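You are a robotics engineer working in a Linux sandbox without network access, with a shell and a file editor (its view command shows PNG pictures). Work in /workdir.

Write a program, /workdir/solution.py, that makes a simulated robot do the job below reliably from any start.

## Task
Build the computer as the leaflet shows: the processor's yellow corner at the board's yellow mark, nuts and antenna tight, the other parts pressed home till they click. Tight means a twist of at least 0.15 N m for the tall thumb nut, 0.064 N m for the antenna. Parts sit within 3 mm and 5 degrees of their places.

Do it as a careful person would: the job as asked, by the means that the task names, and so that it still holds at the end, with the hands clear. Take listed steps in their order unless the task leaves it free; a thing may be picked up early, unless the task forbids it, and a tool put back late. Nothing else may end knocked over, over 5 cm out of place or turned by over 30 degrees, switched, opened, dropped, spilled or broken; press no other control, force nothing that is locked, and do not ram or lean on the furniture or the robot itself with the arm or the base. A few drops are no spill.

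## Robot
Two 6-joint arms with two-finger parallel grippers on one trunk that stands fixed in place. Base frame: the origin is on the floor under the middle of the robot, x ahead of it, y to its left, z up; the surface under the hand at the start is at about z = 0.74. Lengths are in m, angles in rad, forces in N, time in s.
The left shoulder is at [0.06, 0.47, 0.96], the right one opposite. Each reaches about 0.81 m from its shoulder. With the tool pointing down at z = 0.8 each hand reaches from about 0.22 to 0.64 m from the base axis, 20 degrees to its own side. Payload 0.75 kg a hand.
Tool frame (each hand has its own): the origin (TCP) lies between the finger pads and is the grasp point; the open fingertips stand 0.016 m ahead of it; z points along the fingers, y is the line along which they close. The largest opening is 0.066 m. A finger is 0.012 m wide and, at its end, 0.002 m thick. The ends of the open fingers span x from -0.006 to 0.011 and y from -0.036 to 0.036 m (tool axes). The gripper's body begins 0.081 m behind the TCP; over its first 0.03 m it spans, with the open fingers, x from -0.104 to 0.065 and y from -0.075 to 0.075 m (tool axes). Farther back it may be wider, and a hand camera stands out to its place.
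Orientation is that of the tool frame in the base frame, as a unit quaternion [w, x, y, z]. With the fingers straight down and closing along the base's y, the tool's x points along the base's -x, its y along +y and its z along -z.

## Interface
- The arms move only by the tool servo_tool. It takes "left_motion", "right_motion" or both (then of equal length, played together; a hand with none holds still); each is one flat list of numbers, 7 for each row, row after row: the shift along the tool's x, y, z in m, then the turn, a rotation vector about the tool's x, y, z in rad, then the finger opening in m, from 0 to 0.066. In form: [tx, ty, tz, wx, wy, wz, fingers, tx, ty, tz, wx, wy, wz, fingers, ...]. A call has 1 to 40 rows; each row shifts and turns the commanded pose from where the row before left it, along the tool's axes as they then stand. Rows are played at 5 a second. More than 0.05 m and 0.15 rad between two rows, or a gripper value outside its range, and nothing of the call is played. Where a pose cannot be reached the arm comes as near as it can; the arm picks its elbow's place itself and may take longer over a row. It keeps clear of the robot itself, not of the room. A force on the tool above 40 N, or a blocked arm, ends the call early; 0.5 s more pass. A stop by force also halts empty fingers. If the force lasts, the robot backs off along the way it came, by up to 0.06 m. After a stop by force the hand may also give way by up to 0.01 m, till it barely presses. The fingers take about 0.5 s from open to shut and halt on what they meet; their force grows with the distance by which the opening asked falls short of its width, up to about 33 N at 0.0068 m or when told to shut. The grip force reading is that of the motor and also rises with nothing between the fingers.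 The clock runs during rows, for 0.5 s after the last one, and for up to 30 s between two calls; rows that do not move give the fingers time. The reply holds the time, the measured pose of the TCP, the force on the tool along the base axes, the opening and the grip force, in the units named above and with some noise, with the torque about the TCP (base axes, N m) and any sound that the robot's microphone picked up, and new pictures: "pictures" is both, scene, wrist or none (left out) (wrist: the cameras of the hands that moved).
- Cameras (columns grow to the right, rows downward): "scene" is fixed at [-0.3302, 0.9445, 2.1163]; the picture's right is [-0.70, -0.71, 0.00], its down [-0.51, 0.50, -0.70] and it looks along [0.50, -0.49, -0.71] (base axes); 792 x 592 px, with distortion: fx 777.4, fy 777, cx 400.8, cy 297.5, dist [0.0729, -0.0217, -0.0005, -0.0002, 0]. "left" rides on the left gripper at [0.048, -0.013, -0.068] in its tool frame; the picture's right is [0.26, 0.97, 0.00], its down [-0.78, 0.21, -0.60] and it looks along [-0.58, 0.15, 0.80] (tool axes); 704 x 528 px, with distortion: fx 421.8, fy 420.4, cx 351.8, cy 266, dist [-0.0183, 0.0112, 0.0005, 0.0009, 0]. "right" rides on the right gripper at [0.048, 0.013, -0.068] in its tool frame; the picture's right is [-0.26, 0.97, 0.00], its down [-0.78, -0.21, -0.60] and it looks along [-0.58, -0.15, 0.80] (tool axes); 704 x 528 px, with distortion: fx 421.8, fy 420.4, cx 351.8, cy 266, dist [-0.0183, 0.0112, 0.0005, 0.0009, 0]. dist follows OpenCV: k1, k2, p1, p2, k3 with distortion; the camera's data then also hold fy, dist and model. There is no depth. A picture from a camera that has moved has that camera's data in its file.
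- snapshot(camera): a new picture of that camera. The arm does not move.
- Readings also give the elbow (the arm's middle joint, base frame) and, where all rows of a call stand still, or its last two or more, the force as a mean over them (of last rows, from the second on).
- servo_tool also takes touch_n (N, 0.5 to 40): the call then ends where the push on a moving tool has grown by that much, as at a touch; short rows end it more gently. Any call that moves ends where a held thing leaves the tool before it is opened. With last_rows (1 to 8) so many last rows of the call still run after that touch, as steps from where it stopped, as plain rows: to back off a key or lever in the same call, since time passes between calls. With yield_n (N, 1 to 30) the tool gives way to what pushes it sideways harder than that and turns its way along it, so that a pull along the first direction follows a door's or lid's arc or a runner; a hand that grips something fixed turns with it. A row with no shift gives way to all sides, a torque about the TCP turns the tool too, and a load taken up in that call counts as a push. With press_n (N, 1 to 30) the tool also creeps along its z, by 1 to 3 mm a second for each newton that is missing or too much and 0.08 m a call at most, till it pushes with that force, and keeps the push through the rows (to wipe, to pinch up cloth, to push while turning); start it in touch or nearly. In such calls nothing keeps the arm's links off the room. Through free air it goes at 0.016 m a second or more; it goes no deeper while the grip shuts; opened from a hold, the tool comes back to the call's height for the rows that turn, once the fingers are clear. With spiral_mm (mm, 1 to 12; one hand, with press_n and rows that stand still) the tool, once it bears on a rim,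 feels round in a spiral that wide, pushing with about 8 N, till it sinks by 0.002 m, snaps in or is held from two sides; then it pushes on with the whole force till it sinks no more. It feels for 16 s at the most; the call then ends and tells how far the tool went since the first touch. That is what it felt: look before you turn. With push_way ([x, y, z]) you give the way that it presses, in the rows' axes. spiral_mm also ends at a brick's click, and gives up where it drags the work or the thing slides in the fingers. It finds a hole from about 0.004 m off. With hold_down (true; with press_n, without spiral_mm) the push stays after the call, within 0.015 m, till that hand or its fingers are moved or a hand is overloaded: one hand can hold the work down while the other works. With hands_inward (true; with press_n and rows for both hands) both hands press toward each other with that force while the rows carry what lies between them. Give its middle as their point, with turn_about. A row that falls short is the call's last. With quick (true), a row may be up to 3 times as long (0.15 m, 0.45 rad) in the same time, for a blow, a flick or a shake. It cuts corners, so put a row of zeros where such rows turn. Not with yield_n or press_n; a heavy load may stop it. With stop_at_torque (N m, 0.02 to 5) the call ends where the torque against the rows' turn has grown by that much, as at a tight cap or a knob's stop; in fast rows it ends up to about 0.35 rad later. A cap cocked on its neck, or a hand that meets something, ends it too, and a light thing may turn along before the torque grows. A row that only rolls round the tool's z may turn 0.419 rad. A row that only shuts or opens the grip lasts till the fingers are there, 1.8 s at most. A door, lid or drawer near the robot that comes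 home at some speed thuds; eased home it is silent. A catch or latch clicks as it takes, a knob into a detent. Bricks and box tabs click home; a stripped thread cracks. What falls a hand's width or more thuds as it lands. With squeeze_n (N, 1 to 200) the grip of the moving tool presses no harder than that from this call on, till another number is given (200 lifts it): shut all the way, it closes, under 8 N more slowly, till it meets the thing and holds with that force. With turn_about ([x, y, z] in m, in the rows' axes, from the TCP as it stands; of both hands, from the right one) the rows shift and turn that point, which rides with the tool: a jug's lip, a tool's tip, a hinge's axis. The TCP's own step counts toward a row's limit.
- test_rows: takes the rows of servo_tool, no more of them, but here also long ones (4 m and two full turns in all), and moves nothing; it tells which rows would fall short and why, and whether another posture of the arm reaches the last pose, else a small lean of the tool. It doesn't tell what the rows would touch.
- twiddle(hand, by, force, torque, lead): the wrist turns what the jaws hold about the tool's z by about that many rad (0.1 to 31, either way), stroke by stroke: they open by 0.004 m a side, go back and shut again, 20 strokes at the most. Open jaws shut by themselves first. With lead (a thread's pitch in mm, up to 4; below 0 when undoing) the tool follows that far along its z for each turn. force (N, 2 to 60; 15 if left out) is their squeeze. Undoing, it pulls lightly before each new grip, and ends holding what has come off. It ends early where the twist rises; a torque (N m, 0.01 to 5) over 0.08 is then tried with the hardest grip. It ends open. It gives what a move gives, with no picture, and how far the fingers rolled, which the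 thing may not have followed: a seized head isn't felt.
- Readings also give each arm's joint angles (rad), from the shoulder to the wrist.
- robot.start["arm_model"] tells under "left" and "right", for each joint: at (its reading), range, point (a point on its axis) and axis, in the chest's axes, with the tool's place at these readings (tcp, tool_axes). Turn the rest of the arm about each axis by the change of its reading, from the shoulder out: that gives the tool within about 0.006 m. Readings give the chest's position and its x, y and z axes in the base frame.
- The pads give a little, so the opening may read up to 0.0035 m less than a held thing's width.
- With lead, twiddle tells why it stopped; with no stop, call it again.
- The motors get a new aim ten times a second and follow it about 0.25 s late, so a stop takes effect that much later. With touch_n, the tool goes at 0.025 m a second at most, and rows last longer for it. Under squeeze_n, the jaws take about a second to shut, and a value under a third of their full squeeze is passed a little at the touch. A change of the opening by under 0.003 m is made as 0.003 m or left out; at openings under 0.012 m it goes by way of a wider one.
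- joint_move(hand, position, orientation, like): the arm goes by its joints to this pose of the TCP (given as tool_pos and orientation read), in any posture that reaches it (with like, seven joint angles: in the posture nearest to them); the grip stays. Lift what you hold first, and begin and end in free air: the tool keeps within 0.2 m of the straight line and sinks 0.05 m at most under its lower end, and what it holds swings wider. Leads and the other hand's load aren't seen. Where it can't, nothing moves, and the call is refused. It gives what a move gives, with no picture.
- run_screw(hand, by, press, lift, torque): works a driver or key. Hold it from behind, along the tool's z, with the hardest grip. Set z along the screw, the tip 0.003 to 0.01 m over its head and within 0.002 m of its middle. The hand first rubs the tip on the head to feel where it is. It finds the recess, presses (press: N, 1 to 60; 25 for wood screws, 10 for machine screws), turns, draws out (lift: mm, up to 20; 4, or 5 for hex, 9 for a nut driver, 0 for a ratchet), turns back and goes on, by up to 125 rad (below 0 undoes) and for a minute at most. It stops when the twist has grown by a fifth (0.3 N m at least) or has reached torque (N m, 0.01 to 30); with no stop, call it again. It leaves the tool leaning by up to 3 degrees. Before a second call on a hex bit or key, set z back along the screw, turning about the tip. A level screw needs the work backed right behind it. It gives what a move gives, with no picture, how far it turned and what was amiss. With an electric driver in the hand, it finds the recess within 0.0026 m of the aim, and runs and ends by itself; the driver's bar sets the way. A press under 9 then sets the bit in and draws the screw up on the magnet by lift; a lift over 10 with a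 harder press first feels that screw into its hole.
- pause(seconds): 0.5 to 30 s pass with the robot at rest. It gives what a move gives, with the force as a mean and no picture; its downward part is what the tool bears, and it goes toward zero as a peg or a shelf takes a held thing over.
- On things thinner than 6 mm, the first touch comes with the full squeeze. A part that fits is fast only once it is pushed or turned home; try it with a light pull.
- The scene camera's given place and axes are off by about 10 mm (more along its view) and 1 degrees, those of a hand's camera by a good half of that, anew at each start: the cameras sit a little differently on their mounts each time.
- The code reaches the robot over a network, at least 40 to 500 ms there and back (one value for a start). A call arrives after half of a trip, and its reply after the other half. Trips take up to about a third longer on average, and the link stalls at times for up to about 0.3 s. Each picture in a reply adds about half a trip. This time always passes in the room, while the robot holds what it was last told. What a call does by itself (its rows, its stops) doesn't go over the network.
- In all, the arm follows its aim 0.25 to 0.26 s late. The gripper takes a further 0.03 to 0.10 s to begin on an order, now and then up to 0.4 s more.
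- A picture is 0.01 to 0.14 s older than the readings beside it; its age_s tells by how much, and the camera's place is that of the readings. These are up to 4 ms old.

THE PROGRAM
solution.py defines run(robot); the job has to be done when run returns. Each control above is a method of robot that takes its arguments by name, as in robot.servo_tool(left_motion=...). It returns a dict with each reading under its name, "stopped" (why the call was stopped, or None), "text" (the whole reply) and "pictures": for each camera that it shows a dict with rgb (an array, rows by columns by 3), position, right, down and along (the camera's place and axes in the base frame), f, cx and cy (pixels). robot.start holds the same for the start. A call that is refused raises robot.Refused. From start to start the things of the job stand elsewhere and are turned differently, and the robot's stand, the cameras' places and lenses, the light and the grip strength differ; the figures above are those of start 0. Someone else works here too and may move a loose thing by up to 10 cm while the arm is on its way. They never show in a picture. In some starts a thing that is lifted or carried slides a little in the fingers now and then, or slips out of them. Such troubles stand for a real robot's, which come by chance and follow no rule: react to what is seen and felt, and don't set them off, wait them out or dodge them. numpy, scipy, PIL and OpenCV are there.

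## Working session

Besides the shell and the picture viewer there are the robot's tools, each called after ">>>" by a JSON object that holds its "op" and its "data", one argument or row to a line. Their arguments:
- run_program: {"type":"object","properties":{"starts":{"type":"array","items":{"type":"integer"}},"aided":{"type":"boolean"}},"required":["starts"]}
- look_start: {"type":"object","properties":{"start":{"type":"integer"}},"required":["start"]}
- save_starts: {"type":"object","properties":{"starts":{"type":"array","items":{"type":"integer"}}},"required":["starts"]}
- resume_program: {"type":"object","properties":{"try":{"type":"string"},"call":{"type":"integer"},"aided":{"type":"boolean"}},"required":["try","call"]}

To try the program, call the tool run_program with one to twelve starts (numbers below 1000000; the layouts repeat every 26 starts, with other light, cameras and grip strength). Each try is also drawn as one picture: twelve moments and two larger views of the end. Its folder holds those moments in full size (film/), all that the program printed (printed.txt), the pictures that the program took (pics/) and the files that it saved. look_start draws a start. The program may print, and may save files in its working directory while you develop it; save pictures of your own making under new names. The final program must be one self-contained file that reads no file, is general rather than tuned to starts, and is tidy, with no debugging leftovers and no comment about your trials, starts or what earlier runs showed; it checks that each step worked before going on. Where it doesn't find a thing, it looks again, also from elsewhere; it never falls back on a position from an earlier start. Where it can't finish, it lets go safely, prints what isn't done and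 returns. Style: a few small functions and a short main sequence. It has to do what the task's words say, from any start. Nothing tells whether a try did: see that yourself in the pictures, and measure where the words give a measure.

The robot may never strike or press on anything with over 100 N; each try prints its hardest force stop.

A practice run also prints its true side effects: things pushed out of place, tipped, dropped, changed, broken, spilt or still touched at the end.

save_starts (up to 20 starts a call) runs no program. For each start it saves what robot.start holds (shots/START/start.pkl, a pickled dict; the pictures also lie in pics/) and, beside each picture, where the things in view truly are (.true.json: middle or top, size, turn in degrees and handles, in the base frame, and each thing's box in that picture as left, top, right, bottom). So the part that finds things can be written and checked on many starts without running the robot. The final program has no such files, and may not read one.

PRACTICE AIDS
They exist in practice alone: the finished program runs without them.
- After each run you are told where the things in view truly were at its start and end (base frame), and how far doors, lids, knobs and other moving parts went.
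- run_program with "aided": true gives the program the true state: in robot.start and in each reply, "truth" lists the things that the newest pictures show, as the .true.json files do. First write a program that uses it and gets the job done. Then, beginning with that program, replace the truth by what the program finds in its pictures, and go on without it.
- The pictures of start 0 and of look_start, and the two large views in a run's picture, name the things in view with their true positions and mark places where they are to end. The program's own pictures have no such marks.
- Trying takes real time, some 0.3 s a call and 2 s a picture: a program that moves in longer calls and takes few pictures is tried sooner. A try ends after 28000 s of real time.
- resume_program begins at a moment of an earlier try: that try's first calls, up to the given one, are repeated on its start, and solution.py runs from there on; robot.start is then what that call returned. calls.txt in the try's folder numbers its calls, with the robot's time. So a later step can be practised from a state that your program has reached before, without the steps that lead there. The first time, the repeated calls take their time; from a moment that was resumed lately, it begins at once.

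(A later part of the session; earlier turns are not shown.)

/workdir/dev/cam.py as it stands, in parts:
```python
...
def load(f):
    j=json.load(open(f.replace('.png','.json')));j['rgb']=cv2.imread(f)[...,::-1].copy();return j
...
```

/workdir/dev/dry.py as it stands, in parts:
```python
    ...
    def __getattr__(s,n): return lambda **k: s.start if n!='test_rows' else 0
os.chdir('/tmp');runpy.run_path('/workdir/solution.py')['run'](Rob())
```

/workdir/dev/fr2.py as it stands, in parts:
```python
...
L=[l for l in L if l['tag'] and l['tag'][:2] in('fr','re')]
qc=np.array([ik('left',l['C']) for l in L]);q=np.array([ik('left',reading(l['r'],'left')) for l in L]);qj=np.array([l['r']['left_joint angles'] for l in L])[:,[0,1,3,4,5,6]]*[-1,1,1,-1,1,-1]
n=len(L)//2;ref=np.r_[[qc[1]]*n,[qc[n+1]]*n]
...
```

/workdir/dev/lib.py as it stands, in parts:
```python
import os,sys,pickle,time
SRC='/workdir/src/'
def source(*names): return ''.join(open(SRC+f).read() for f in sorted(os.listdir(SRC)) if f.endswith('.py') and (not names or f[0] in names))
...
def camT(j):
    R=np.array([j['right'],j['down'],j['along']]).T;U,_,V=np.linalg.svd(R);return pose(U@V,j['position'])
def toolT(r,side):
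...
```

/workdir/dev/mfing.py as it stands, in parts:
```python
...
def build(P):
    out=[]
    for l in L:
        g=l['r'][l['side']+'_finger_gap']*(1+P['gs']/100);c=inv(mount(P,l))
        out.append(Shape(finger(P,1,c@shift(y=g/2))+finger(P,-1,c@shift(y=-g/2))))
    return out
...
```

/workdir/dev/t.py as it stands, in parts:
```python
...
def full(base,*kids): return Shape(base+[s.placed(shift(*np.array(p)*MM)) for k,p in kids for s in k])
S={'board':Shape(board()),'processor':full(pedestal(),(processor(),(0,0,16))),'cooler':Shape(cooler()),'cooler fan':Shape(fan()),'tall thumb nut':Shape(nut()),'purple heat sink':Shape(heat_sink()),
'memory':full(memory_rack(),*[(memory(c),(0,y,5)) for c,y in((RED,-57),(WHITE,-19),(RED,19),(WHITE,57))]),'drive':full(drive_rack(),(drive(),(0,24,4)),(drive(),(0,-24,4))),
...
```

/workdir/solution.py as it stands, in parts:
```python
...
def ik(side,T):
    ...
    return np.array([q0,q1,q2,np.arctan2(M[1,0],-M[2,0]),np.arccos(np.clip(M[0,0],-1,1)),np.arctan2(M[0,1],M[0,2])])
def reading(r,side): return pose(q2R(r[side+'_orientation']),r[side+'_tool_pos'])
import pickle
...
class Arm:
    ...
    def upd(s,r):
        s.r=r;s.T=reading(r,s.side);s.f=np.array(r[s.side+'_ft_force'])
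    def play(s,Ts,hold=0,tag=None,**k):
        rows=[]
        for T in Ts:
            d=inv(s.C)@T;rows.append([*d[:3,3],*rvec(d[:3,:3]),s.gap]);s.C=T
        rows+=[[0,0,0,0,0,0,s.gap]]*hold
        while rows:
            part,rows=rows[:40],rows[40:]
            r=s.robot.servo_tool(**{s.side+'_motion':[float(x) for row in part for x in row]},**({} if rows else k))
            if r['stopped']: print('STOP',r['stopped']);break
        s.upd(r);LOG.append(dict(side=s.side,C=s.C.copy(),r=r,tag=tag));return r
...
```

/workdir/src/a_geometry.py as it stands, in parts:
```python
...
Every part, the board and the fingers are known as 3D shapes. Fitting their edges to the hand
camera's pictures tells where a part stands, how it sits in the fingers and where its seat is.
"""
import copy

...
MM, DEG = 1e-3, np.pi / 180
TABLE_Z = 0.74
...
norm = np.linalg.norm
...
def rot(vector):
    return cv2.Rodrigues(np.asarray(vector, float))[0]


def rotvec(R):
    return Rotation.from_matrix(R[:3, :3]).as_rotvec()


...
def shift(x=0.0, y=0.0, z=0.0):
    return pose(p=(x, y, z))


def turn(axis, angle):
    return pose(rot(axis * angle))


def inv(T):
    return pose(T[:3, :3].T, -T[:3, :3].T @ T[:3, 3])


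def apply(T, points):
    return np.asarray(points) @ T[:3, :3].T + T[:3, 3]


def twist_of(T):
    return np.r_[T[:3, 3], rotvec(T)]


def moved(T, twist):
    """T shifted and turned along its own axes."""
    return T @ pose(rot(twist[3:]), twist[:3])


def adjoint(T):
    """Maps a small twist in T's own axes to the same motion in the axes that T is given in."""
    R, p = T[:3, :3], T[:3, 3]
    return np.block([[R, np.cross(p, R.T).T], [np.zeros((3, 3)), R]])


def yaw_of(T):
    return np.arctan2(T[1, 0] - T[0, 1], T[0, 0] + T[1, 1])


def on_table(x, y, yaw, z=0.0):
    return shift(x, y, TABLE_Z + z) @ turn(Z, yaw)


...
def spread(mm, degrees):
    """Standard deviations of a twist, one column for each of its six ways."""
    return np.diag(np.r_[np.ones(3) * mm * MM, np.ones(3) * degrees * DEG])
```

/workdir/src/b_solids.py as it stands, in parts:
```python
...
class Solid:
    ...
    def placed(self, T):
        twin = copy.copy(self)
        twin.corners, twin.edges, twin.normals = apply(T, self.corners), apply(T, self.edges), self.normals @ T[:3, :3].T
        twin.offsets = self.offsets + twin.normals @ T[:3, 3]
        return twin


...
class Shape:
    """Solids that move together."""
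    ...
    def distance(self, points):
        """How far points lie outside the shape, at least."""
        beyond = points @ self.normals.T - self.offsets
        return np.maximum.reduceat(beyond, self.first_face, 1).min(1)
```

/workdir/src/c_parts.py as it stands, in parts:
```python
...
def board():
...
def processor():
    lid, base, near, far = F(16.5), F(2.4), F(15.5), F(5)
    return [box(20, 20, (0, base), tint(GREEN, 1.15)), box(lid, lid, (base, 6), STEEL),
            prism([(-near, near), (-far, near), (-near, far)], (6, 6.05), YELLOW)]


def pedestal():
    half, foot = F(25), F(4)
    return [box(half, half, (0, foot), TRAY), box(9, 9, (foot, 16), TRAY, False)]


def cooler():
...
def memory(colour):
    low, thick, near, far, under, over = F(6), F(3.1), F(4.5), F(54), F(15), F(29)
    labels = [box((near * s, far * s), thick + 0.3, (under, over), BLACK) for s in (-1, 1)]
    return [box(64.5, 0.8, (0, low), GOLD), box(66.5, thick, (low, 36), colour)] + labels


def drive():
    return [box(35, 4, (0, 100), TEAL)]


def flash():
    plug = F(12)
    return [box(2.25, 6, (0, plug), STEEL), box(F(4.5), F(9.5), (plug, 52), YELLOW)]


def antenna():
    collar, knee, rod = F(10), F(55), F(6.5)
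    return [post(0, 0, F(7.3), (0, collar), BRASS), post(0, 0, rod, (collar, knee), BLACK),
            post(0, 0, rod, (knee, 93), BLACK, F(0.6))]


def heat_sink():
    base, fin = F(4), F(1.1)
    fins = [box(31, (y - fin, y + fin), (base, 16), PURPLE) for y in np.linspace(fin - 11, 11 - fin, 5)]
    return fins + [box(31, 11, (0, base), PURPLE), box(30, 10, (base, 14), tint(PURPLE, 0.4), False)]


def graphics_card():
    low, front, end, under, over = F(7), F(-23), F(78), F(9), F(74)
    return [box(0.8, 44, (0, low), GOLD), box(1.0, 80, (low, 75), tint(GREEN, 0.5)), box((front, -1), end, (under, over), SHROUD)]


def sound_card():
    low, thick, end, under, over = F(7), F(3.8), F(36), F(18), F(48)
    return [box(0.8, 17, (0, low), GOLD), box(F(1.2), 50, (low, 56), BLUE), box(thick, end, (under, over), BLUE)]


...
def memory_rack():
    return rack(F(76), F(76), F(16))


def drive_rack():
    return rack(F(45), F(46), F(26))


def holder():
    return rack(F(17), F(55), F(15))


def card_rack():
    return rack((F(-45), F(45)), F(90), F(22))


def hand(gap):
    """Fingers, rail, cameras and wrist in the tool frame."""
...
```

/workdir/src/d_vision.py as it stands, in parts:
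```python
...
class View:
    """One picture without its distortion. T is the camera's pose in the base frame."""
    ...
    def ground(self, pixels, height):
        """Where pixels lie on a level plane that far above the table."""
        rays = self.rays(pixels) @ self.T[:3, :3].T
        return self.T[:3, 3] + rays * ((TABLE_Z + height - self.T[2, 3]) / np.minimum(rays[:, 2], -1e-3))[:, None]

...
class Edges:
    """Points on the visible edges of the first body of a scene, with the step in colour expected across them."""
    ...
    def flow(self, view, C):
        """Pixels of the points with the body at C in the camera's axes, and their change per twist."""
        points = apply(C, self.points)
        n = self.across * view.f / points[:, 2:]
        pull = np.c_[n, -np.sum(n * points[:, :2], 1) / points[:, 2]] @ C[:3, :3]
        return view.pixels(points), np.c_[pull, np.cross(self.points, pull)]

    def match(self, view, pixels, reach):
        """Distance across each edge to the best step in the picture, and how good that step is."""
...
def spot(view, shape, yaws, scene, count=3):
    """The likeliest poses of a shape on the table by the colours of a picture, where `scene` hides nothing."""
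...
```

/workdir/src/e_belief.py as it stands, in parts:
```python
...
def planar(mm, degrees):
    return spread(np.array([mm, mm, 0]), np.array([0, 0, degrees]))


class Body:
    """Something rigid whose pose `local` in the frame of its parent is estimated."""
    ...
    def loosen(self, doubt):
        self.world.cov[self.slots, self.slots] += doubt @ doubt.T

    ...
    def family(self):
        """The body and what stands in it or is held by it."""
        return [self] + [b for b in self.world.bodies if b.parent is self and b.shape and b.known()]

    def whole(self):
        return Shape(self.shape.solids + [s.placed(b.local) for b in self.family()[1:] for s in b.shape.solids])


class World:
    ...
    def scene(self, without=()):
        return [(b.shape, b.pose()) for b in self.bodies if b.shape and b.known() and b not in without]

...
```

View /workdir/dev/s.png

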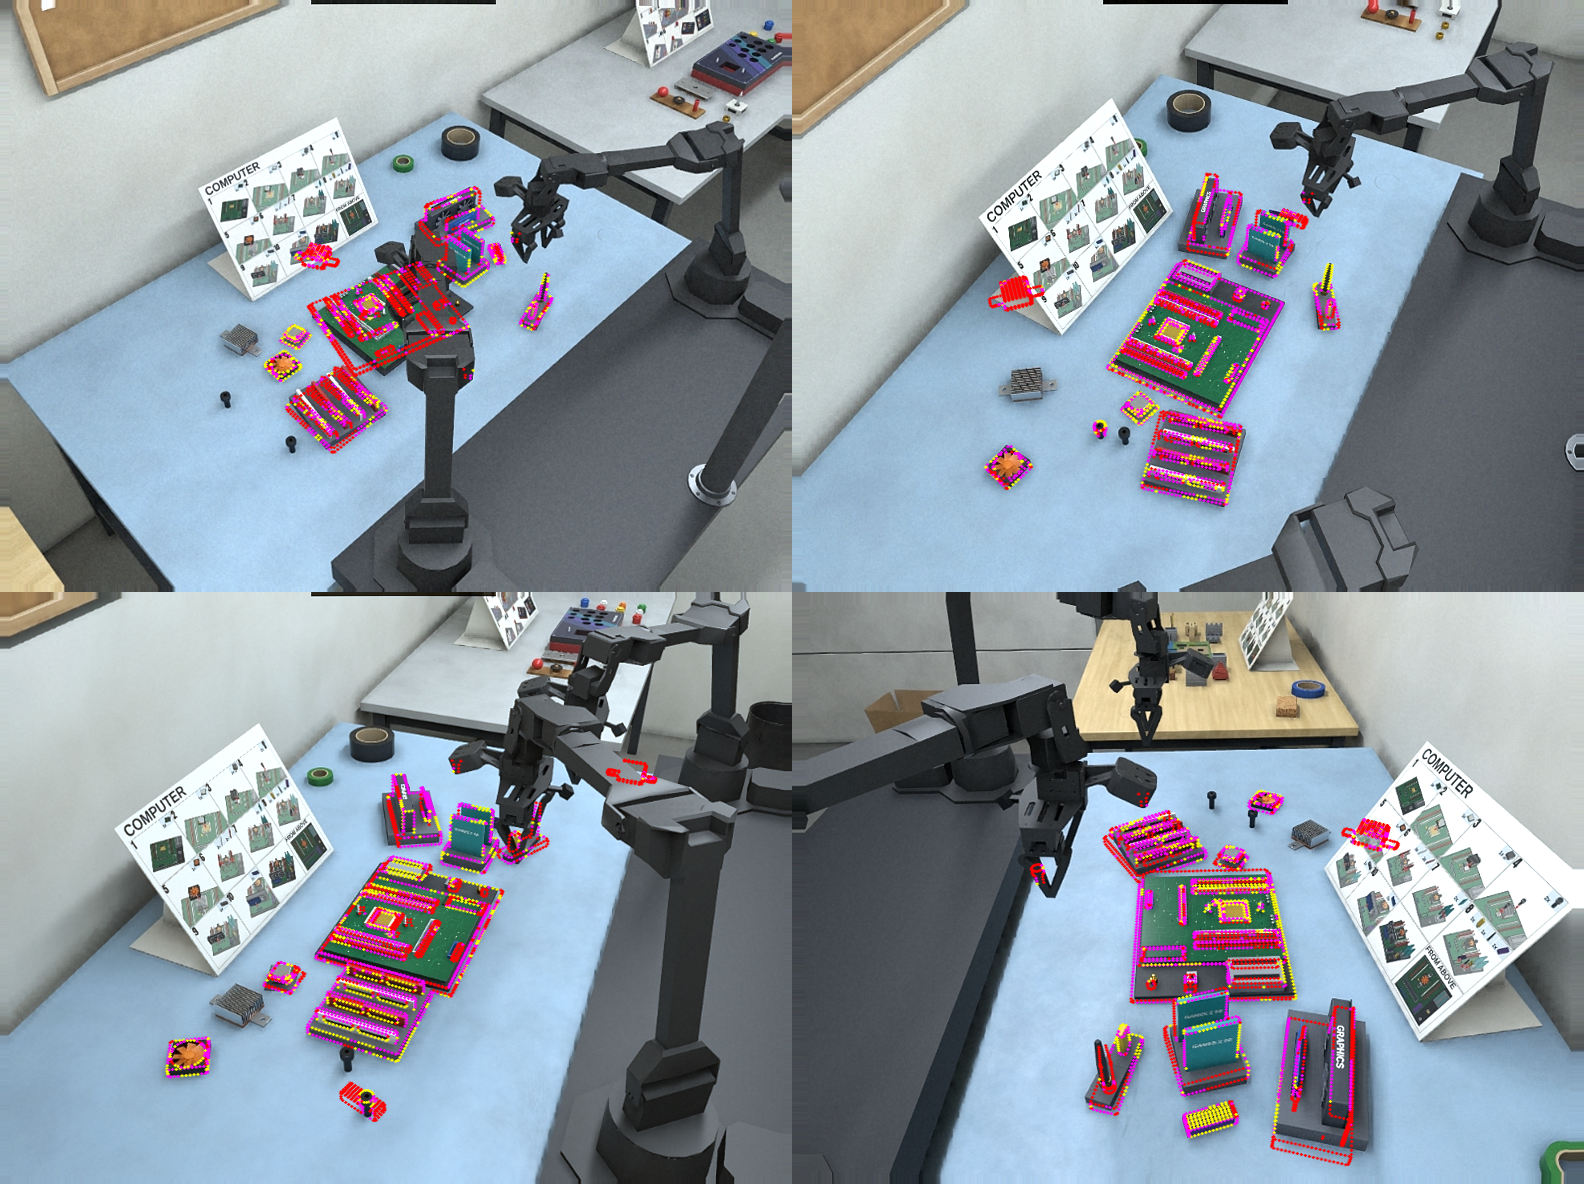

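```bash
cd /workdir; cat > src/f_arms.py <<'E'


# ---------------------------------------------------------------- the arms

UPPER, FORE, PALM = np.array([0.05955, 0, 0.3]), 0.3, 0.1997
LIMITS = np.array([[-2.9, -1.7, 0.42, -2.9, 0.25, -2.98], [2.9, 1.2, 2.9, 2.9, 2.14, 2.98]])
LAG = np.array([[-2.5, -28, -5, -3, -4, -4], [2.5, 11, 7, 3, 4, 4]]) * 1e-3
JERK = np.array([1.2, 3, 3, 3, 3, 3]) * 1e-3
OPEN = 0.066


def links(shoulder, q):
    """The tool's pose, and a point and the axis of each joint."""
    R, p, points, axes = np.eye(3), shoulder, [], []
    for axis, angle, reach in zip((Z, Y, Y, X, Y, X), q - (0, 0, np.pi / 2, 0, 0, 0), (0 * X, UPPER, FORE * X, 0 * X, 0 * X, PALM * X)):
        points.append(p)
        axes.append(R @ axis)
        R = R @ rot(axis * angle)
        p = p + R @ reach
    return pose(R @ rot(Y * np.pi / 2), p), np.array(points), np.array(axes)


def joints(shoulder, T):
    """The joint angles for a pose of the tool; those of the stretched arm where it is too far."""
    w, upper = T[:3, 3] - PALM * T[:3, 2] - shoulder, norm(UPPER)
    bend = np.arccos(np.clip((w @ w - upper ** 2 - FORE ** 2) / (2 * upper * FORE), -1, 1))
    lean = np.arctan2(norm(w[:2]), w[2]) - np.arctan2(FORE * np.sin(bend), upper + FORE * np.cos(bend))
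    waist, crook = np.arctan2(w[1], w[0]), np.arctan2(UPPER[0], UPPER[2])
    M = (rot(Z * waist) @ rot(Y * (lean + bend - np.pi / 2))).T @ T[:3, :3] @ rot(-Y * np.pi / 2)
    return np.array([waist, lean - crook, bend + crook, np.arctan2(M[1, 0], -M[2, 0]), np.arccos(np.clip(M[0, 0], -1, 1)),
                     np.arctan2(M[0, 1], M[0, 2])])


def pointing(heading, tilt=0.0):
    """A tool that points down, leaning by `tilt` toward `heading`, with its camera on the side away from there."""
    return turn(Z, heading) @ turn(Y, np.pi - tilt)


def camera_pose(picture):
    axes = np.array([picture["right"], picture["down"], picture["along"]]).T
    return pose(Rotation.from_matrix(axes).as_matrix(), picture["position"])


class Arm(Body):
    """`q` are the joint readings, `errors` what they are off by, and `aim` the angles last commanded."""

    def __init__(self, world, side):
        super().__init__(world, side, hand(OPEN))
        start, self.sign = world.robot.start, 1 if side == "left" else -1
        self.shoulder = np.add(start["chest position"], start["arm_model"][side]["point"][1])
        self.errors, self.q, self.gap, self.grip = np.zeros(6), None, OPEN, OPEN
        self.put(None, np.eye(4), np.diag([0.5, 1.5, 1.5, 3, 3, 3]) * DEG)
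        self.read(start)
        self.aim, self.astray = self.q.copy(), np.zeros(6, bool)
        self.camera = Body(world, side)
        self.camera.put(self, inv(self.pose()) @ camera_pose(start["pictures"][side]), spread(5, 0.6))

    def read(self, reply):
        q = np.array(reply[self.name + "_joint angles"])[[0, 1, 3, 4, 5, 6]] * np.where([1, 0, 0, 1, 0, 1], -self.sign, 1)
        T = links(self.shoulder, q)[0]
        q = q + np.linalg.pinv(self.rates(q)[:3]) @ apply(inv(T), reply[self.name + "_tool_pos"])
        if self.q is not None:
            self.loosen(np.eye(6) * 0.06 * DEG * np.sqrt(np.abs(q - self.q).max()))
        self.q, self.force = q, np.array(reply[self.name + "_ft_force"])
        if abs(reply[self.name + "_finger_gap"] - self.gap) > 0.15 * MM:
            self.gap = reply[self.name + "_finger_gap"]
            self.shape = Shape(hand(self.gap))

    def rates(self, q):
        """The tool's twist, in its own axes, for a turn of each joint."""
        T, points, axes = links(self.shoulder, q)
        return np.c_[np.cross(axes, T[:3, 3] - points) @ T[:3, :3], axes @ T[:3, :3]].T

    def pose(self, q=None):
        return links(self.shoulder, (self.q if q is None else q) + self.errors)[0]

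    def jacobian(self):
        J = np.zeros((6, len(self.world.cov)))
        J[:, self.slots] = self.rates(self.q + self.errors)
        return J

    def correct(self, change):
        self.errors = self.errors + change

    def angles(self, T):
        return joints(self.shoulder, T) - self.errors

    def reaches(self, T):
        q = self.angles(T)
        return bool(np.all((q > LIMITS[0]) & (q < LIMITS[1])))

    def play(self, path=(), rest=0, **options):
        """Commands the joint angles of a path one after another, then stands still for `rest` rows."""
        poses = [links(self.shoulder, q)[0] for q in (self.aim, *path)]
        steps = [twist_of(inv(a) @ b) for a, b in zip(poses, poses[1:])] + [np.zeros(6)] * rest
        before = self.q
        for first in range(0, len(steps), 40):
            rows = [float(v) for step in steps[first:first + 40] for v in (*step, self.grip)]
            reply = self.world.call("servo_tool", **{self.name + "_motion": rows}, **options)
            if reply["stopped"] or "press_n" in options:
                self.forget_aim()
                return reply
        if len(path):
            self.aim = np.array(path[-1])
            sure = self.astray & (np.abs(self.q - before) > 0.015)
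            self.aim[sure] = (self.q + np.where(self.q > before, LAG[1], LAG[0]))[sure]
            self.astray &= ~sure
        return reply

    def forget_aim(self):
        self.aim, self.astray = self.q.copy(), np.ones(6, bool)

    def rows_to(self, stops, pace):
        """The commands that lead through stops (joint angles), each joint ahead by what its friction costs."""
        path, q, aim = [], self.q, self.aim
        for stop in stops:
            lag = np.clip(aim - q, *LAG)
            goal = stop + np.where(np.abs(stop - q) < 0.001, lag, np.where(stop > q, LAG[1], LAG[0]))
            poses = [links(self.shoulder, aim + (goal - aim) * k / 8)[0] for k in range(9)]
            step = max(norm(twist_of(inv(a) @ b) / np.repeat([pace, 0.135], 3), np.inf) for a, b in zip(poses, poses[1:]))
            longest = max(norm(twist_of(inv(a) @ b).reshape(2, 3), axis=1).__truediv__([pace, 0.135]).max() for a, b in zip(poses, poses[1:]))
            path += list(np.linspace(aim, goal, int(8 * longest) + 2)[1:])
            q, aim = stop, goal
        return path

    def glide(self, target, pace=0.02, **options):
        """Moves the tool along a straight line."""
        T = self.pose()
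        step = twist_of(inv(T) @ target)
        count = int(norm(step[:3]) / pace) + 1
        stops = [self.angles(moved(T, step * k / count)) for k in range(1, count + 1)]
        return self.play(self.rows_to(stops, 0.045), **options)

    def steer(self, target, point=(0, 0, 0), within=0.6 * MM, slack=1.5 * MM, tries=8):
        """Brings `point` (tool axes) to its place at the target pose, level `within` and in height within `slack`."""
        for _ in range(tries):
            T = self.pose()
            there = apply(T, point)
            weigh = np.diag(1 / np.r_[within, within, slack, [1.0 * DEG] * 3])
            error = weigh @ np.r_[apply(target, point) - there, rotvec(target @ inv(T))]
            DEBUG_STEER(self, error / np.diag(weigh))
            if norm(error) < 1.2:
                return True
            J = weigh @ adjoint(shift(*-there) @ T) @ self.rates(self.q + self.errors)
            plans = [np.linalg.lstsq(J * use, error, rcond=1e-6)[0] * use for use in itertools.product((0, 1), repeat=6)][1:]
            change = min(plans, key=lambda c: np.sum((J @ c - error) ** 2) + np.sum((J * JERK * (c != 0)) ** 2))
            lag = self.aim - self.q
            lag = np.where(change > 0, np.maximum(lag, LAG[1]), np.where(change < 0, np.minimum(lag, LAG[0]), lag))
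            goal = self.q + change + lag
            self.play(np.linspace(self.aim, goal, int(np.abs(goal - self.aim).max() / 0.04) + 2)[1:], rest=1)
        return False

    def fingers(self, gap, **options):
        self.grip = float(np.clip(gap, 0, OPEN))
        return self.play(rest=3, **options)
E
sed -i '/step = max(norm(twist_of/d; s/norm(twist_of(inv(a) @ b).reshape(2, 3), axis=1).__truediv__(\[pace, 0.135\]).max()/np.max(norm(twist_of(inv(a) @ b).reshape(2, 3), axis=1) \/ (pace, 0.135))/' src/f_arms.py
sed -i 's/^import copy$/import copy\nimport itertools/' src/a_geometry.py
cat > src/g_moves.py <<'E'


# ---------------------------------------------------------------- getting about

def outline(shape, spacing=9 * MM):
    """Points along a shape's edges, no two of them in the same small cell."""
    count = np.int32(norm(shape.edges[:, 1] - shape.edges[:, 0], axis=1) / spacing) + 2
    points = np.concatenate([np.linspace(a, b, n) for (a, b), n in zip(shape.edges, count)])
    return points[np.unique(np.round(points / (spacing / 2)), axis=0, return_index=True)[1]]


def bulk(arm, q, count=14):
    """Points on the line from the elbow by the wrist to the hand."""
    T, points, _ = links(arm.shoulder, q + arm.errors)
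    return np.r_[np.linspace(points[2], points[4], count), np.linspace(points[4], apply(T, (0, 0, -0.1)), 4)]


class Clearance:
    """Tells how much room an arm's hand, and what it holds, would have at other joint angles."""

    def __init__(self, arm, without=(), gap=None):
        self.arm, self.other = arm, arm.world.other(arm)
        self.shape = arm.whole() if gap is None else Shape(hand(gap))
        self.points = outline(self.shape)
        self.scene = arm.world.scene([*arm.family(), *without])

    def __call__(self, q):
        T = self.arm.pose(q)
        points = apply(T, self.points)
        apart = norm(bulk(self.arm, q)[:, None] - bulk(self.other, self.other.q), axis=2).min() - 0.11
        least = min(points[:, 2].min() - TABLE_Z, apart, 0.04)
        for shape, place in self.scene:
            mine = apply(inv(place), points)
            near = np.all((mine > shape.low - least) & (mine < shape.high + least), 1) if least > 0 else ()
            if np.any(near):
                least = min(least, shape.distance(mine[near]).min(), self.shape.distance(apply(inv(T) @ place, shape.corners)).min())
        return least


def raised(arm, q, height):
    """Joint angles with the tool at least that high, drawn toward the shoulder as far as that needs."""
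    T = arm.pose(q)
    T[2, 3] = max(T[2, 3], height)
    for _ in range(40):
        if arm.angles(T)[2] > min(q[2] - 0.01, 0.5):
            break
        T[:2, 3] -= 0.01 * (T[:2, 3] - PALM * T[:2, 2] - arm.shoulder[:2])
    return arm.angles(T)


def travel(arm, target, margin=0.028):
    """Goes to a pose in free air, over the lowest route that leaves room."""
    room, start, goal = Clearance(arm), arm.q, arm.angles(target)
    ends, routes = (room(start), room(goal)), []
    for height in np.r_[0, np.arange(0.86, 1.13, 0.04)]:
        stops, spare = [start, raised(arm, start, height), raised(arm, goal, height), goal], []
        for a, b in zip(stops, stops[1:]):
            for q in np.linspace(a, b, int(np.abs(b - a).max() / 0.06) + 2)[1:]:
                away = [norm(arm.pose(q)[:3, 3] - arm.pose(end)[:3, 3]) for end in (start, goal)]
                spare.append(room(q) - min(margin, *(0.7 * e + 0.2 * d for e, d in zip(ends, away))))
        routes.append((min(spare), stops))
        if min(spare) > 0:
            break
    spare, stops = max(routes, key=lambda route: route[0])
    DEBUG_SAY(arm.name, "travel", target[:3, 3], "spare", spare, len(routes))
    return arm.play(arm.rows_to([b for a, b in zip(stops, stops[1:]) if norm(b - a) > 1e-4] or [goal], 0.04), rest=1)


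def park(arm):
    travel(arm, shift(0.3, 0.46 * arm.sign, 1.02) @ pointing(0))


def viewpoint(arm, point, way, distance, roll=0.0):
    """The tool's pose that shows a point, above the fingers in the picture, from that far along the unit vector `way`."""
    ray = arm.camera.local[:3, :3] @ (0, -0.3, 1) / norm((0, -0.3, 1))
    heading, tilt = np.arctan2(-way[1], -way[0]), np.arccos(way[2])
    R = pointing(heading, tilt)[:3, :3] @ rot(Z * roll) @ rot(np.cross(ray, Z) * np.arccos(ray[2]) / norm(ray[:2]))
    return pose(R, point + way * distance - R @ arm.camera.local[:3, 3])


def direction(heading, elevation):
    return np.array([np.cos(heading) * np.cos(elevation), np.sin(heading) * np.cos(elevation), np.sin(elevation)])
E
cat > src/h_desk.py <<'E'


# ---------------------------------------------------------------- the desk and what is on it

class Desk(World):
    def __init__(self, robot):
        super().__init__()
        self.robot, self.arms, self.gains, self.heard = robot, [], {}, ""
        self.top = Body(self, "table")
        self.top.put(None, np.eye(4), adjoint(on_table(0.5, 0, 0)) @ spread(np.array([0, 0, 0.7]), np.array([0.05, 0.05, 0])))
        self.arms = self.left, self.right = Arm(self, "left"), Arm(self, "right")
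        self.overhead = Body(self, "scene")
        self.overhead.put(None, camera_pose(robot.start["pictures"]["scene"]), spread(np.array([10, 10, 20]), 1))

    def other(self, arm):
        return self.right if arm is self.left else self.left

    def call(self, name, **arguments):
        reply = getattr(self.robot, name)(**arguments)
        for arm in self.arms:
            arm.read(reply)
        DEBUG_CALL(self, name, arguments, reply)
        return reply

    def view(self, camera, reply=None):
        """A picture in colours scaled so that the table shows its usual one."""
        picture = (reply or self.call("snapshot", camera=camera.name))["pictures"][camera.name]
        view = View(picture, camera.pose(), self.gains.get(camera, 1.0), camera)
        if camera not in self.gains:
            pixels = np.stack(np.meshgrid(*[np.arange(4, n, 8) for n in view.size]), -1).reshape(-1, 2)
            x, y, _ = view.ground(pixels, 0).T
            colours = view.rgb[pixels[:, 1], pixels[:, 0]][(x > 0.2) & (x < 0.8) & (np.abs(y) < 0.65)]
            colours = colours[colours.sum(1) > 0.7 * np.percentile(colours.sum(1), 85)]
            self.gains[camera] = np.array(TABLE) / np.median(colours, 0)
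            view.rgb *= np.float32(self.gains[camera])
        return view
E
cat > dev/debug.py <<'E'
import pickle, time, traceback
np.set_printoptions(precision=3, suppress=True, linewidth=200)
def F(x): return x
class DBG: calls=0; log=[]; fits=[]; steer=False; t0=time.process_time(); shots=0; clock=0; say=True
def DEBUG_SAY(*a):
    if DBG.say: print('   .',*[round(float(x),4) if isinstance(x,(float,np.floating)) else x for x in a])
def DEBUG_STEER(arm,e):
    if DBG.steer: print('   steer',(e[:3]*1e3).round(1),(e[3:]/DEG).round(1),((arm.aim-arm.q)*1e3).round())
def DEBUG_CALL(desk,name,args,reply):
    DBG.calls+=1;DBG.clock=reply.get('clock');DBG.shots+=len(reply.get('pictures') or {})
    known=('clock','left_','right_','left joints','right joints','chest')
    extra=[l for l in reply['text'].split('\n') if l and not l.startswith(known)]
    if extra or reply['stopped']: print('  !',DBG.calls,name,{k:v for k,v in args.items() if 'motion' not in k},reply['stopped'],extra)
    DBG.log.append(dict(n=DBG.calls,name=name,args=args,r={k:v for k,v in reply.items() if k!='pictures'},q=[a.q for a in desk.arms],aim=[a.aim for a in desk.arms],err=[a.errors for a in desk.arms]))
def DEBUG(view,scene,body,share,count,u):
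    if not hasattr(view,'n'): view.n=DBG.calls
    DEBUG_SAY('fit',view.n,view.camera.name,body.name,round(share,2),count,'u',round(norm(u),1),(twist_of(inv(body.pose())@scene[0][1])/np.repeat([MM,DEG],3)).round(1))
    DBG.fits.append(dict(n=view.n,cam=view.camera.name,name=body.name,T=view.T,B=scene[0][1],share=share,count=count))
    if getattr(DBG,'draw',True):
        im=np.clip(view.rgb[...,::-1],0,255).astype(np.uint8).copy();e=Edges(view,scene,5,1500)
        if e.count:
            px,_=e.flow(view,inv(view.T)@scene[0][1]);d,g=e.match(view,px,2.5)
            for p,dd,gg in zip(px,d,g): cv2.circle(im,tuple(int(v) for v in np.round(p*16)),12,(0,255,255) if gg>.4 and abs(dd)<.8 else (255,0,255) if gg>.4 else (0,0,255),-1,cv2.LINE_AA,4)
        cv2.putText(im,f'{view.n} {view.camera.name} {body.name} {share:.2f} {count}',(4,520),0,.6,(0,255,0),2)
        cv2.imwrite(f'f{view.n:04d}_{len(DBG.fits):03d}_{body.name.replace(" ","_")}.jpg',im,[1,88])
def dump(): pickle.dump(dict(log=DBG.log,fits=DBG.fits),open('log.pkl','wb'));print('calls',DBG.calls,'pictures',DBG.shots,'clock',DBG.clock,'cpu',round(time.process_time()-DBG.t0))
E
cat > dev/make.py <<'E'
"make.py [experiment.py]: writes solution.py from src, the debug hooks and an experiment"
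import sys,os
src=''.join(open('/workdir/src/'+f).read() for f in sorted(os.listdir('/workdir/src')) if f.endswith('.py'))
a=src.index('# ----')
src=src[:a]+open('/workdir/dev/debug.py').read()+src[a:]
for f in sys.argv[1:]: src+='\n'+open(f).read()
src+='''
_run=run
def run(robot):
    try: _run(robot)
    except Exception: print(traceback.format_exc())
    finally: dump()
'''
open('/workdir/solution.py','w').write(src)
E
cat > dev/x1.py <<'E'
def full(base,*kids): return base+[s.placed(shift(*np.array(p)*MM)) for k,p in kids for s in k]
def run(robot):
    desk=Desk(robot);L,R=desk.arms
    truth=robot.start['truth'];truth=truth['things'] if isinstance(truth,dict) else truth
    for arm in desk.arms:
        desk.fit(desk.view(arm.camera,robot.start),arm)
        park(arm);arm.fingers(0.025);desk.fit(desk.view(arm.camera),arm);arm.fingers(OPEN)
    v=desk.view(desk.overhead)
    S={'board':board(),'processor':full(pedestal(),(processor(),(0,0,16))),'cooler':cooler(),'cooler fan':fan(),'tall thumb nut':nut(),'purple heat sink':heat_sink(),
    'memory':full(memory_rack(),*[(memory(c),(0,y,5)) for c,y in((RED,-57),(WHITE,-19),(RED,19),(WHITE,57))]),'drive':full(drive_rack(),(drive(),(0,24,4)),(drive(),(0,-24,4))),
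    'flash antenna':full(holder(),(flash(),(0,30,4)),(antenna(),(0,-30,15))),'card':full(card_rack(),(graphics_card(),(34,0,5)),(sound_card(),(-25,0,5)))}
    B=Body(desk,'board',S.pop('board'));B.put(desk.top,spot(v,B.shape,np.arange(-45,46,15)*DEG,[])[0][1],planar(25,6));desk.fit(v,B,least=.2)
    things=[]
    for n,s in S.items():
        ts=[t for t in truth if (t['name']==n if n in('cooler',) else any(w in t['name'] for w in n.split()) if n=='flash antenna' else n in t['name'])]
        for g in ([[t] for t in ts] if 'nut' in n else [ts]):
            b=Body(desk,n,s);b.put(desk.top,on_table(*np.mean([t['centre'] for t in g],0)[:2],(g[0]['yaw']+90)*DEG),planar(8,2));things.append(b)
    data=[];rng=np.random.default_rng(1)
    def tour(arm,b,point,dist,n,elev):
        room=Clearance(arm);done=[]
        c=[(h,e,r) for h in np.arange(0,360,15) for e in elev for r in (0,50,-50,100,-100)];rng.shuffle(c)
        c=[(direction(h*DEG,e*DEG),viewpoint(arm,point,direction(h*DEG,e*DEG),dist,r*DEG)) for h,e,r in c]
        c=[(w,T) for w,T in c if arm.reaches(T) and room(arm.angles(T))>.03 and abs(arm.angles(T)[3])<1.3 and T[0,3]<.74]
        while c and len(done)<n:
            w,T=c.pop(int(np.argmax([min([norm(w-d) for d in done]+[9]) for w,T in c])));done.append(w)
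        
            travel(arm,T);r=desk.call('snapshot',camera=arm.name);v=desk.view(arm.camera,r)
            if b is B: desk.fit(v,B)
            data.append(dict(name=b.name,side=arm.name,pic=r['pictures'][arm.name],q=arm.q,gap=arm.gap,n=DBG.calls,B=b.pose(),gain=desk.gains[arm.camera],T=arm.camera.pose()))
    for arm in desk.arms:
        tour(arm,B,apply(B.pose(),(-.06,0,.015)),.33,2,(50,65,80));tour(arm,B,apply(B.pose(),(-.1,arm.sign*.06-.02,.015)),.2,3,(40,60,80))
        print(arm.name,arm.errors/DEG,np.sqrt(np.diag(desk.cov)[arm.slots])/DEG,B.pose()[:3,3],yaw_of(B.pose())/DEG)
        for b in things:
            if b.pose()[1,3]*arm.sign>0: tour(arm,b,apply(b.pose(),(b.shape.low+b.shape.high)/2),max(.13,.07+.8*norm(b.shape.high-b.shape.low)),3 if 'nut' in b.name else 4,(30,45,65,85))
        tour(arm,B,apply(B.pose(),(-.06,0,.015)),.25,2,(50,65,80))
        print(arm.name,arm.errors/DEG,np.sqrt(np.diag(desk.cov)[arm.slots])/DEG,B.pose()[:3,3],yaw_of(B.pose())/DEG)
        for d in data:
            if d['side']==arm.name: d['T']=arm.pose(d['q'])@arm.camera.local;d['tool']=arm.pose(d['q'])
        park(arm)
    pickle.dump((data,truth),open('data.pkl','wb'))
    DBG.steer=True;DBG.say=False
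    for k in range(8):
        T=shift(.42+.012*k,.1+.02*(k%3),.86)@pointing(.1*k,.1*(k%3))
        travel(L,shift(z=.04)@T);L.glide(T);print('target',k);L.steer(T,(0,0,.03),.4*MM)
E
python3 dev/make.py dev/x1.py; cat > dev/fake.py <<'E'
"a crude stand-in robot for syntax checks: perfect kinematics, start pictures"
import sys,pickle,runpy,os,json,numpy as np
sys.path.insert(0,'/workdir/dev');import kin
n=sys.argv[1] if len(sys.argv)>1 else 0
class Rob:
    Refused=RuntimeError
    def __init__(s):
        s.start=pickle.load(open(f'/workdir/shots/{n}/start.pkl','rb'));s.start['truth']=json.load(open(f'/workdir/shots/{n}/pics/000_scene.true.json'))['things'];s.r=dict(s.start);s.T={k:kin.reading(s.r,k) for k in('left','right')}
    def servo_tool(s,**k):
        for side in s.T:
            for row in np.reshape(k.get(side+'_motion',[]),(-1,7)):
                assert np.linalg.norm(row[:3])<=.05 and np.linalg.norm(row[3:6])<=.15,row
                s.T[side]=s.T[side]@kin.pose(kin.rot(row[3:6]),row[:3]);s.r[side+'_finger_gap']=row[6]
            q=kin.ik(side,s.T[side])*([-1,1,1,-1,1,-1] if side=='left' else 1);s.r[side+'_joint angles']=np.insert(q,2,0);s.r[side+'_tool_pos']=s.T[side][:3,3]
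        return dict(s.r)
    def __getattr__(s,n): return lambda **k: dict(s.r)
os.makedirs('/tmp/w',exist_ok=True);os.chdir('/tmp/w');runpy.run_path('/workdir/solution.py')['run'](Rob())
E
time python3 dev/fake.py 3 | cut -c1-170 | grep -v travel | head -40
```

```text
   . fit 0 left left 0.73 408 u 1.8 [-4.2  1.5 -5.4  0.3 -0.6  0.3]
   . fit 3 left left 0.01 387 u 0.0 [-0.  0. -0. -0.  0.  0.]
   . fit 4 right right 0.61 437 u 1.3 [-0.6 -3.8  2.2  0.4  0.2  0.5]
   . fit 7 right right 0.03 458 u 0.1 [ 0. -0.  0. -0.  0.  0.]
   . fit 9 scene board 0.82 900 u 1.2 [-2.5 -3.6  4.7  0.6 -0.1 -0.5]
   . fit 11 left board 0.03 900 u 2.2 [28.6 14.4 42.8 -2.  -4.8  3.2]
   . fit 13 left board 0.02 900 u 1.7 [-30.1 -28.   22.5  -3.4   2.5  -0.9]
   . fit 15 left board 0.02 900 u 0.9 [ 3.4  4.1 -0.4  1.8 -2.2 -2. ]
   . fit 17 left board 0.04 900 u 1.8 [-17.1  -0.4  -1.5   2.8   1.7   0.1]
   . fit 19 left board 0.03 900 u 0.9 [  8.3 -11.8  17.9  -1.3  -1.5  -1.4]
left [ 0.  0.  0. -0. -0. -0.] [0.532 1.511 1.511 3.006 3.006 3.006] [0.552 0.035 0.74 ] -0.28404930173655274
   . fit 60 left board 0.03 900 u 1.4 [35.  -2.1 -1.5  0.1 -2.5  3.2]
   . fit 62 left board 0.02 900 u 0.6 [ 3.6 -3.9 -8.6 -0.2  0.8 -0.5]
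left [ 0.  0.  0. -0. -0. -0.] [0.687 1.572 1.572 3.037 3.037 3.037] [0.552 0.035 0.74 ] -0.28404930173655274
   . fit 65 right board 0.06 900 u 1.2 [-11.6  32.    2.1   2.4   0.7   2.3]
   . fit 67 right board 0.06 900 u 1.5 [-30.3  20.9  15.7   2.3   1.9   2.1]
   . fit 69 right board 0.04 900 u 1.6 [-20.6  21.   16.1   2.9   0.9   0.8]
   . fit 71 right board 0.09 900 u 2.8 [16.4 10.9 24.1 -1.   0.7  4.7]
   . fit 73 right board 0.09 900 u 2.1 [25.7 30.2 24.1  6.2 -0.4 -1.6]
right [-0.  0.  0. -0.  0.  0.] [0.531 1.511 1.511 3.005 3.005 3.005] [0.552 0.035 0.74 ] -0.28404930173655274
   . fit 101 right board 0.07 900 u 1.9 [ 24.3 -28.4 -20.5  -2.9  -1.3  -0.3]
   . fit 103 right board 0.07 900 u 1.1 [-18.6  -0.2  12.2   0.7   2.   -0.1]
right [-0.  0.  0. -0.  0.  0.] [0.652 1.557 1.557 3.029 3.029 3.029] [0.552 0.035 0.74 ] -0.28404930173655274
target 0
   steer [ 2.  -2.4  7.5] [-0.5 -0.6  0.1] [ 1.  1. -2. -1.  1.  0.]
   steer [ -3.5   3.2 -15.3] [1.7 1.5 0.1] [ 1.  1. -2. -1.  1.  0.]
   steer [ 1.3 -1.7  4.9] [-0.2 -0.4  0.1] [ 1.  1. -2. -1.  1.  0.]
   steer [ -2.3   2.  -16.8] [1.5 1.3 0.1] [ 1.  1. -2. -1.  1.  0.]
   steer [ 1.1 -1.5  3.8] [-0.1 -0.3  0.1] [ 1.  1. -2. -1.  1.  0.]
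   steer [ -2.3   2.  -16.8] [1.5 1.3 0.1] [ 1.  1. -2. -1.  1.  0.]
   steer [ 1.1 -1.5  3.8] [-0.1 -0.3  0.1] [ 1.  1. -2. -1.  1.  0.]
   steer [ -2.3   2.  -16.8] [1.5 1.3 0.1] [ 1.  1. -2. -1.  1.  0.]
target 1
   steer [ 2.3 -2.3  7.5] [-0.5 -0.6 -0.2] [ 1.  1. -2. -1.  1.  1.]
   steer [ -3.2   3.4 -15.2] [1.6 1.6 0.3] [ 1.  1. -2. -1.  1.  1.]
   steer [ 1.5 -1.5  4.9] [-0.2 -0.3 -0.2] [ 1.  1. -2. -1.  1.  1.]
   steer [ -2.1   2.2 -16.6] [1.4 1.4 0.2] [ 1.  1. -2. -1.  1.  1.]
   steer [ 1.3 -1.3  3.8] [-0.2 -0.2 -0.2] [ 1.  1. -2. -1.  1.  1.]
   steer [ -2.1   2.2 -16.7] [1.4 1.4 0.2] [ 1.  1. -2. -1.  1.  1.]
   steer [ 1.3 -1.3  3.8] [-0.2 -0.2 -0.2] [ 1.  1. -2. -1.  1.  1.]
real	0m16.483s
user	0m19.597s
sys	0m0.294s
```

>>> {"op": "run_program", "data": {
  "starts": [3],
  "aided": true
}}

```text
start 3: the program ran to its end; ended at 5 s after 3 calls; force stops 0; side effects: none; picture: runs/008_start3/film.png
truly, at the start (base frame, m): processor middle [0.555, 0.218, 0.759], turned -108.0 degrees; cooler middle [0.77, 0.279, 0.754], turned -56.0 degrees; tall thumb nut middle [0.589, 0.304, 0.76], turned -99.0 degrees; tall thumb nut middle [0.542, 0.294, 0.76], turned -79.0 degrees; cooler fan middle [0.704, 0.435, 0.748], turned -96.0 degrees; red memory stick middle [0.408, 0.284, 0.763], turned -80.0 degrees; white memory stick middle [0.401, 0.322, 0.763], turned -80.0 degrees; white memory stick middle [0.415, 0.247, 0.763], turned -80.0 degrees; red memory stick middle [0.421, 0.209, 0.763], turned -80.0 degrees; graphics card middle [0.658, -0.27, 0.782], turned -77.0 degrees; sound card middle [0.61, -0.281, 0.773], turned -77.0 degrees; teal drive middle [0.497, -0.225, 0.794], turned -96.0 degrees; teal drive middle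 [0.492, -0.272, 0.794], turned -96.0 degrees; purple heat sink middle [0.511, -0.366, 0.748], turned -80.0 degrees; yellow flash stick middle [0.315, -0.142, 0.77], turned -65.0 degrees; antenna middle [0.34, -0.196, 0.801], turned -65.0 degrees
truly, at the end (base frame, m): processor middle [0.555, 0.218, 0.759], turned -108.0 degrees; cooler middle [0.77, 0.279, 0.754], turned -56.0 degrees; tall thumb nut middle [0.589, 0.304, 0.76], turned -99.0 degrees; tall thumb nut middle [0.542, 0.294, 0.76], turned -79.0 degrees; cooler fan middle [0.704, 0.435, 0.748], turned -96.0 degrees; red memory stick middle [0.408, 0.284, 0.763], turned -80.0 degrees; white memory stick middle [0.401, 0.322, 0.763], turned -80.0 degrees; white memory stick middle [0.415, 0.247, 0.763], turned -80.0 degrees; red memory stick middle [0.421, 0.209, 0.763], turned -80.0 degrees; graphics card middle [0.658, -0.27, 0.782], turned -77.0 degrees; sound card middle [0.61, -0.281, 0.773], turned -77.0 degrees; teal drive middle [0.497, -0.225, 0.794], turned -96.0 degrees; teal drive middle [0.492, -0.272, 0.794], turned -96.0 degrees; purple heat sink middle [0.511, -0.366, 0.748], turned -80.0 degrees; yellow flash stick middle [0.315, -0.142, 0.77], turned -65.0 degrees; antenna middle [0.34, -0.196, 0.801], turned -65.0 degrees
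   . fit 0 left left 0.73 408 u 1.8 [-4.2  1.5 -5.4  0.3 -0.6  0.3]
   . left travel [0.3  0.46 1.02] spare 0.012 1
Traceback (most recent call last):
  File "solution.py", line 957, in run
    try: _run(robot)
         ~~~~^^^^^^^
  File "solution.py", line 916, in run
    park(arm);arm.fingers(0.025);desk.fit(desk.view(arm.camera),arm);arm.fingers(OPEN)
                                          ~~~~~~~~~^^^^^^^^^^^^
  File "solution.py", line 899, in view
    picture = (reply or self.call("snapshot", camera=camera.name))["pictures"][camera.name]
                        ~~~~~~~~~^^^^^^^^^^^^^^^^^^^^^^^^^^^^^^^^
  File "solution.py", line 893, in call
    arm.read(reply)
    ~~~~~~~~^^^^^^^
  File "solution.py", line 695, in read
    q = np.array(reply[self.name + "_joint angles"])[[0, 1, 3, 4, 5, 6]] * np.where([1, 0, 0, 1, 0, 1], -self.sign, 1)
                 ~~~~~^^^^^^^^^^^^^^^^^^^^^^^^^^^^^
KeyError: 'left_joint angles'

calls 2 pictures 0 clock 4.3 cpu 0
```

```bash
cd /workdir; python3 - <<'E'
s=open('src/h_desk.py').read()
s=s.replace('''        picture = (reply or self.call("snapshot", camera=camera.name))["pictures"][camera.name]
''','''        if reply is None:
            reply = camera.parent.play(rest=1, pictures="wrist") if camera.parent else self.robot.snapshot(camera=camera.name)
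        picture = reply["pictures"][camera.name]
''')
open('src/h_desk.py','w').write(s)
s=open('dev/x1.py').read().replace("r=desk.call('snapshot',camera=arm.name)","r=arm.play(rest=1,pictures='wrist')");open('dev/x1.py','w').write(s)
E
python3 dev/make.py dev/x1.py; wc -l solution.py src/*.py
```

```text
  961 solution.py
   81 src/a_geometry.py
   83 src/b_solids.py
  135 src/c_parts.py
  234 src/d_vision.py
   77 src/e_belief.py
  154 src/f_arms.py
   82 src/g_moves.py
   38 src/h_desk.py
 1845 total
```

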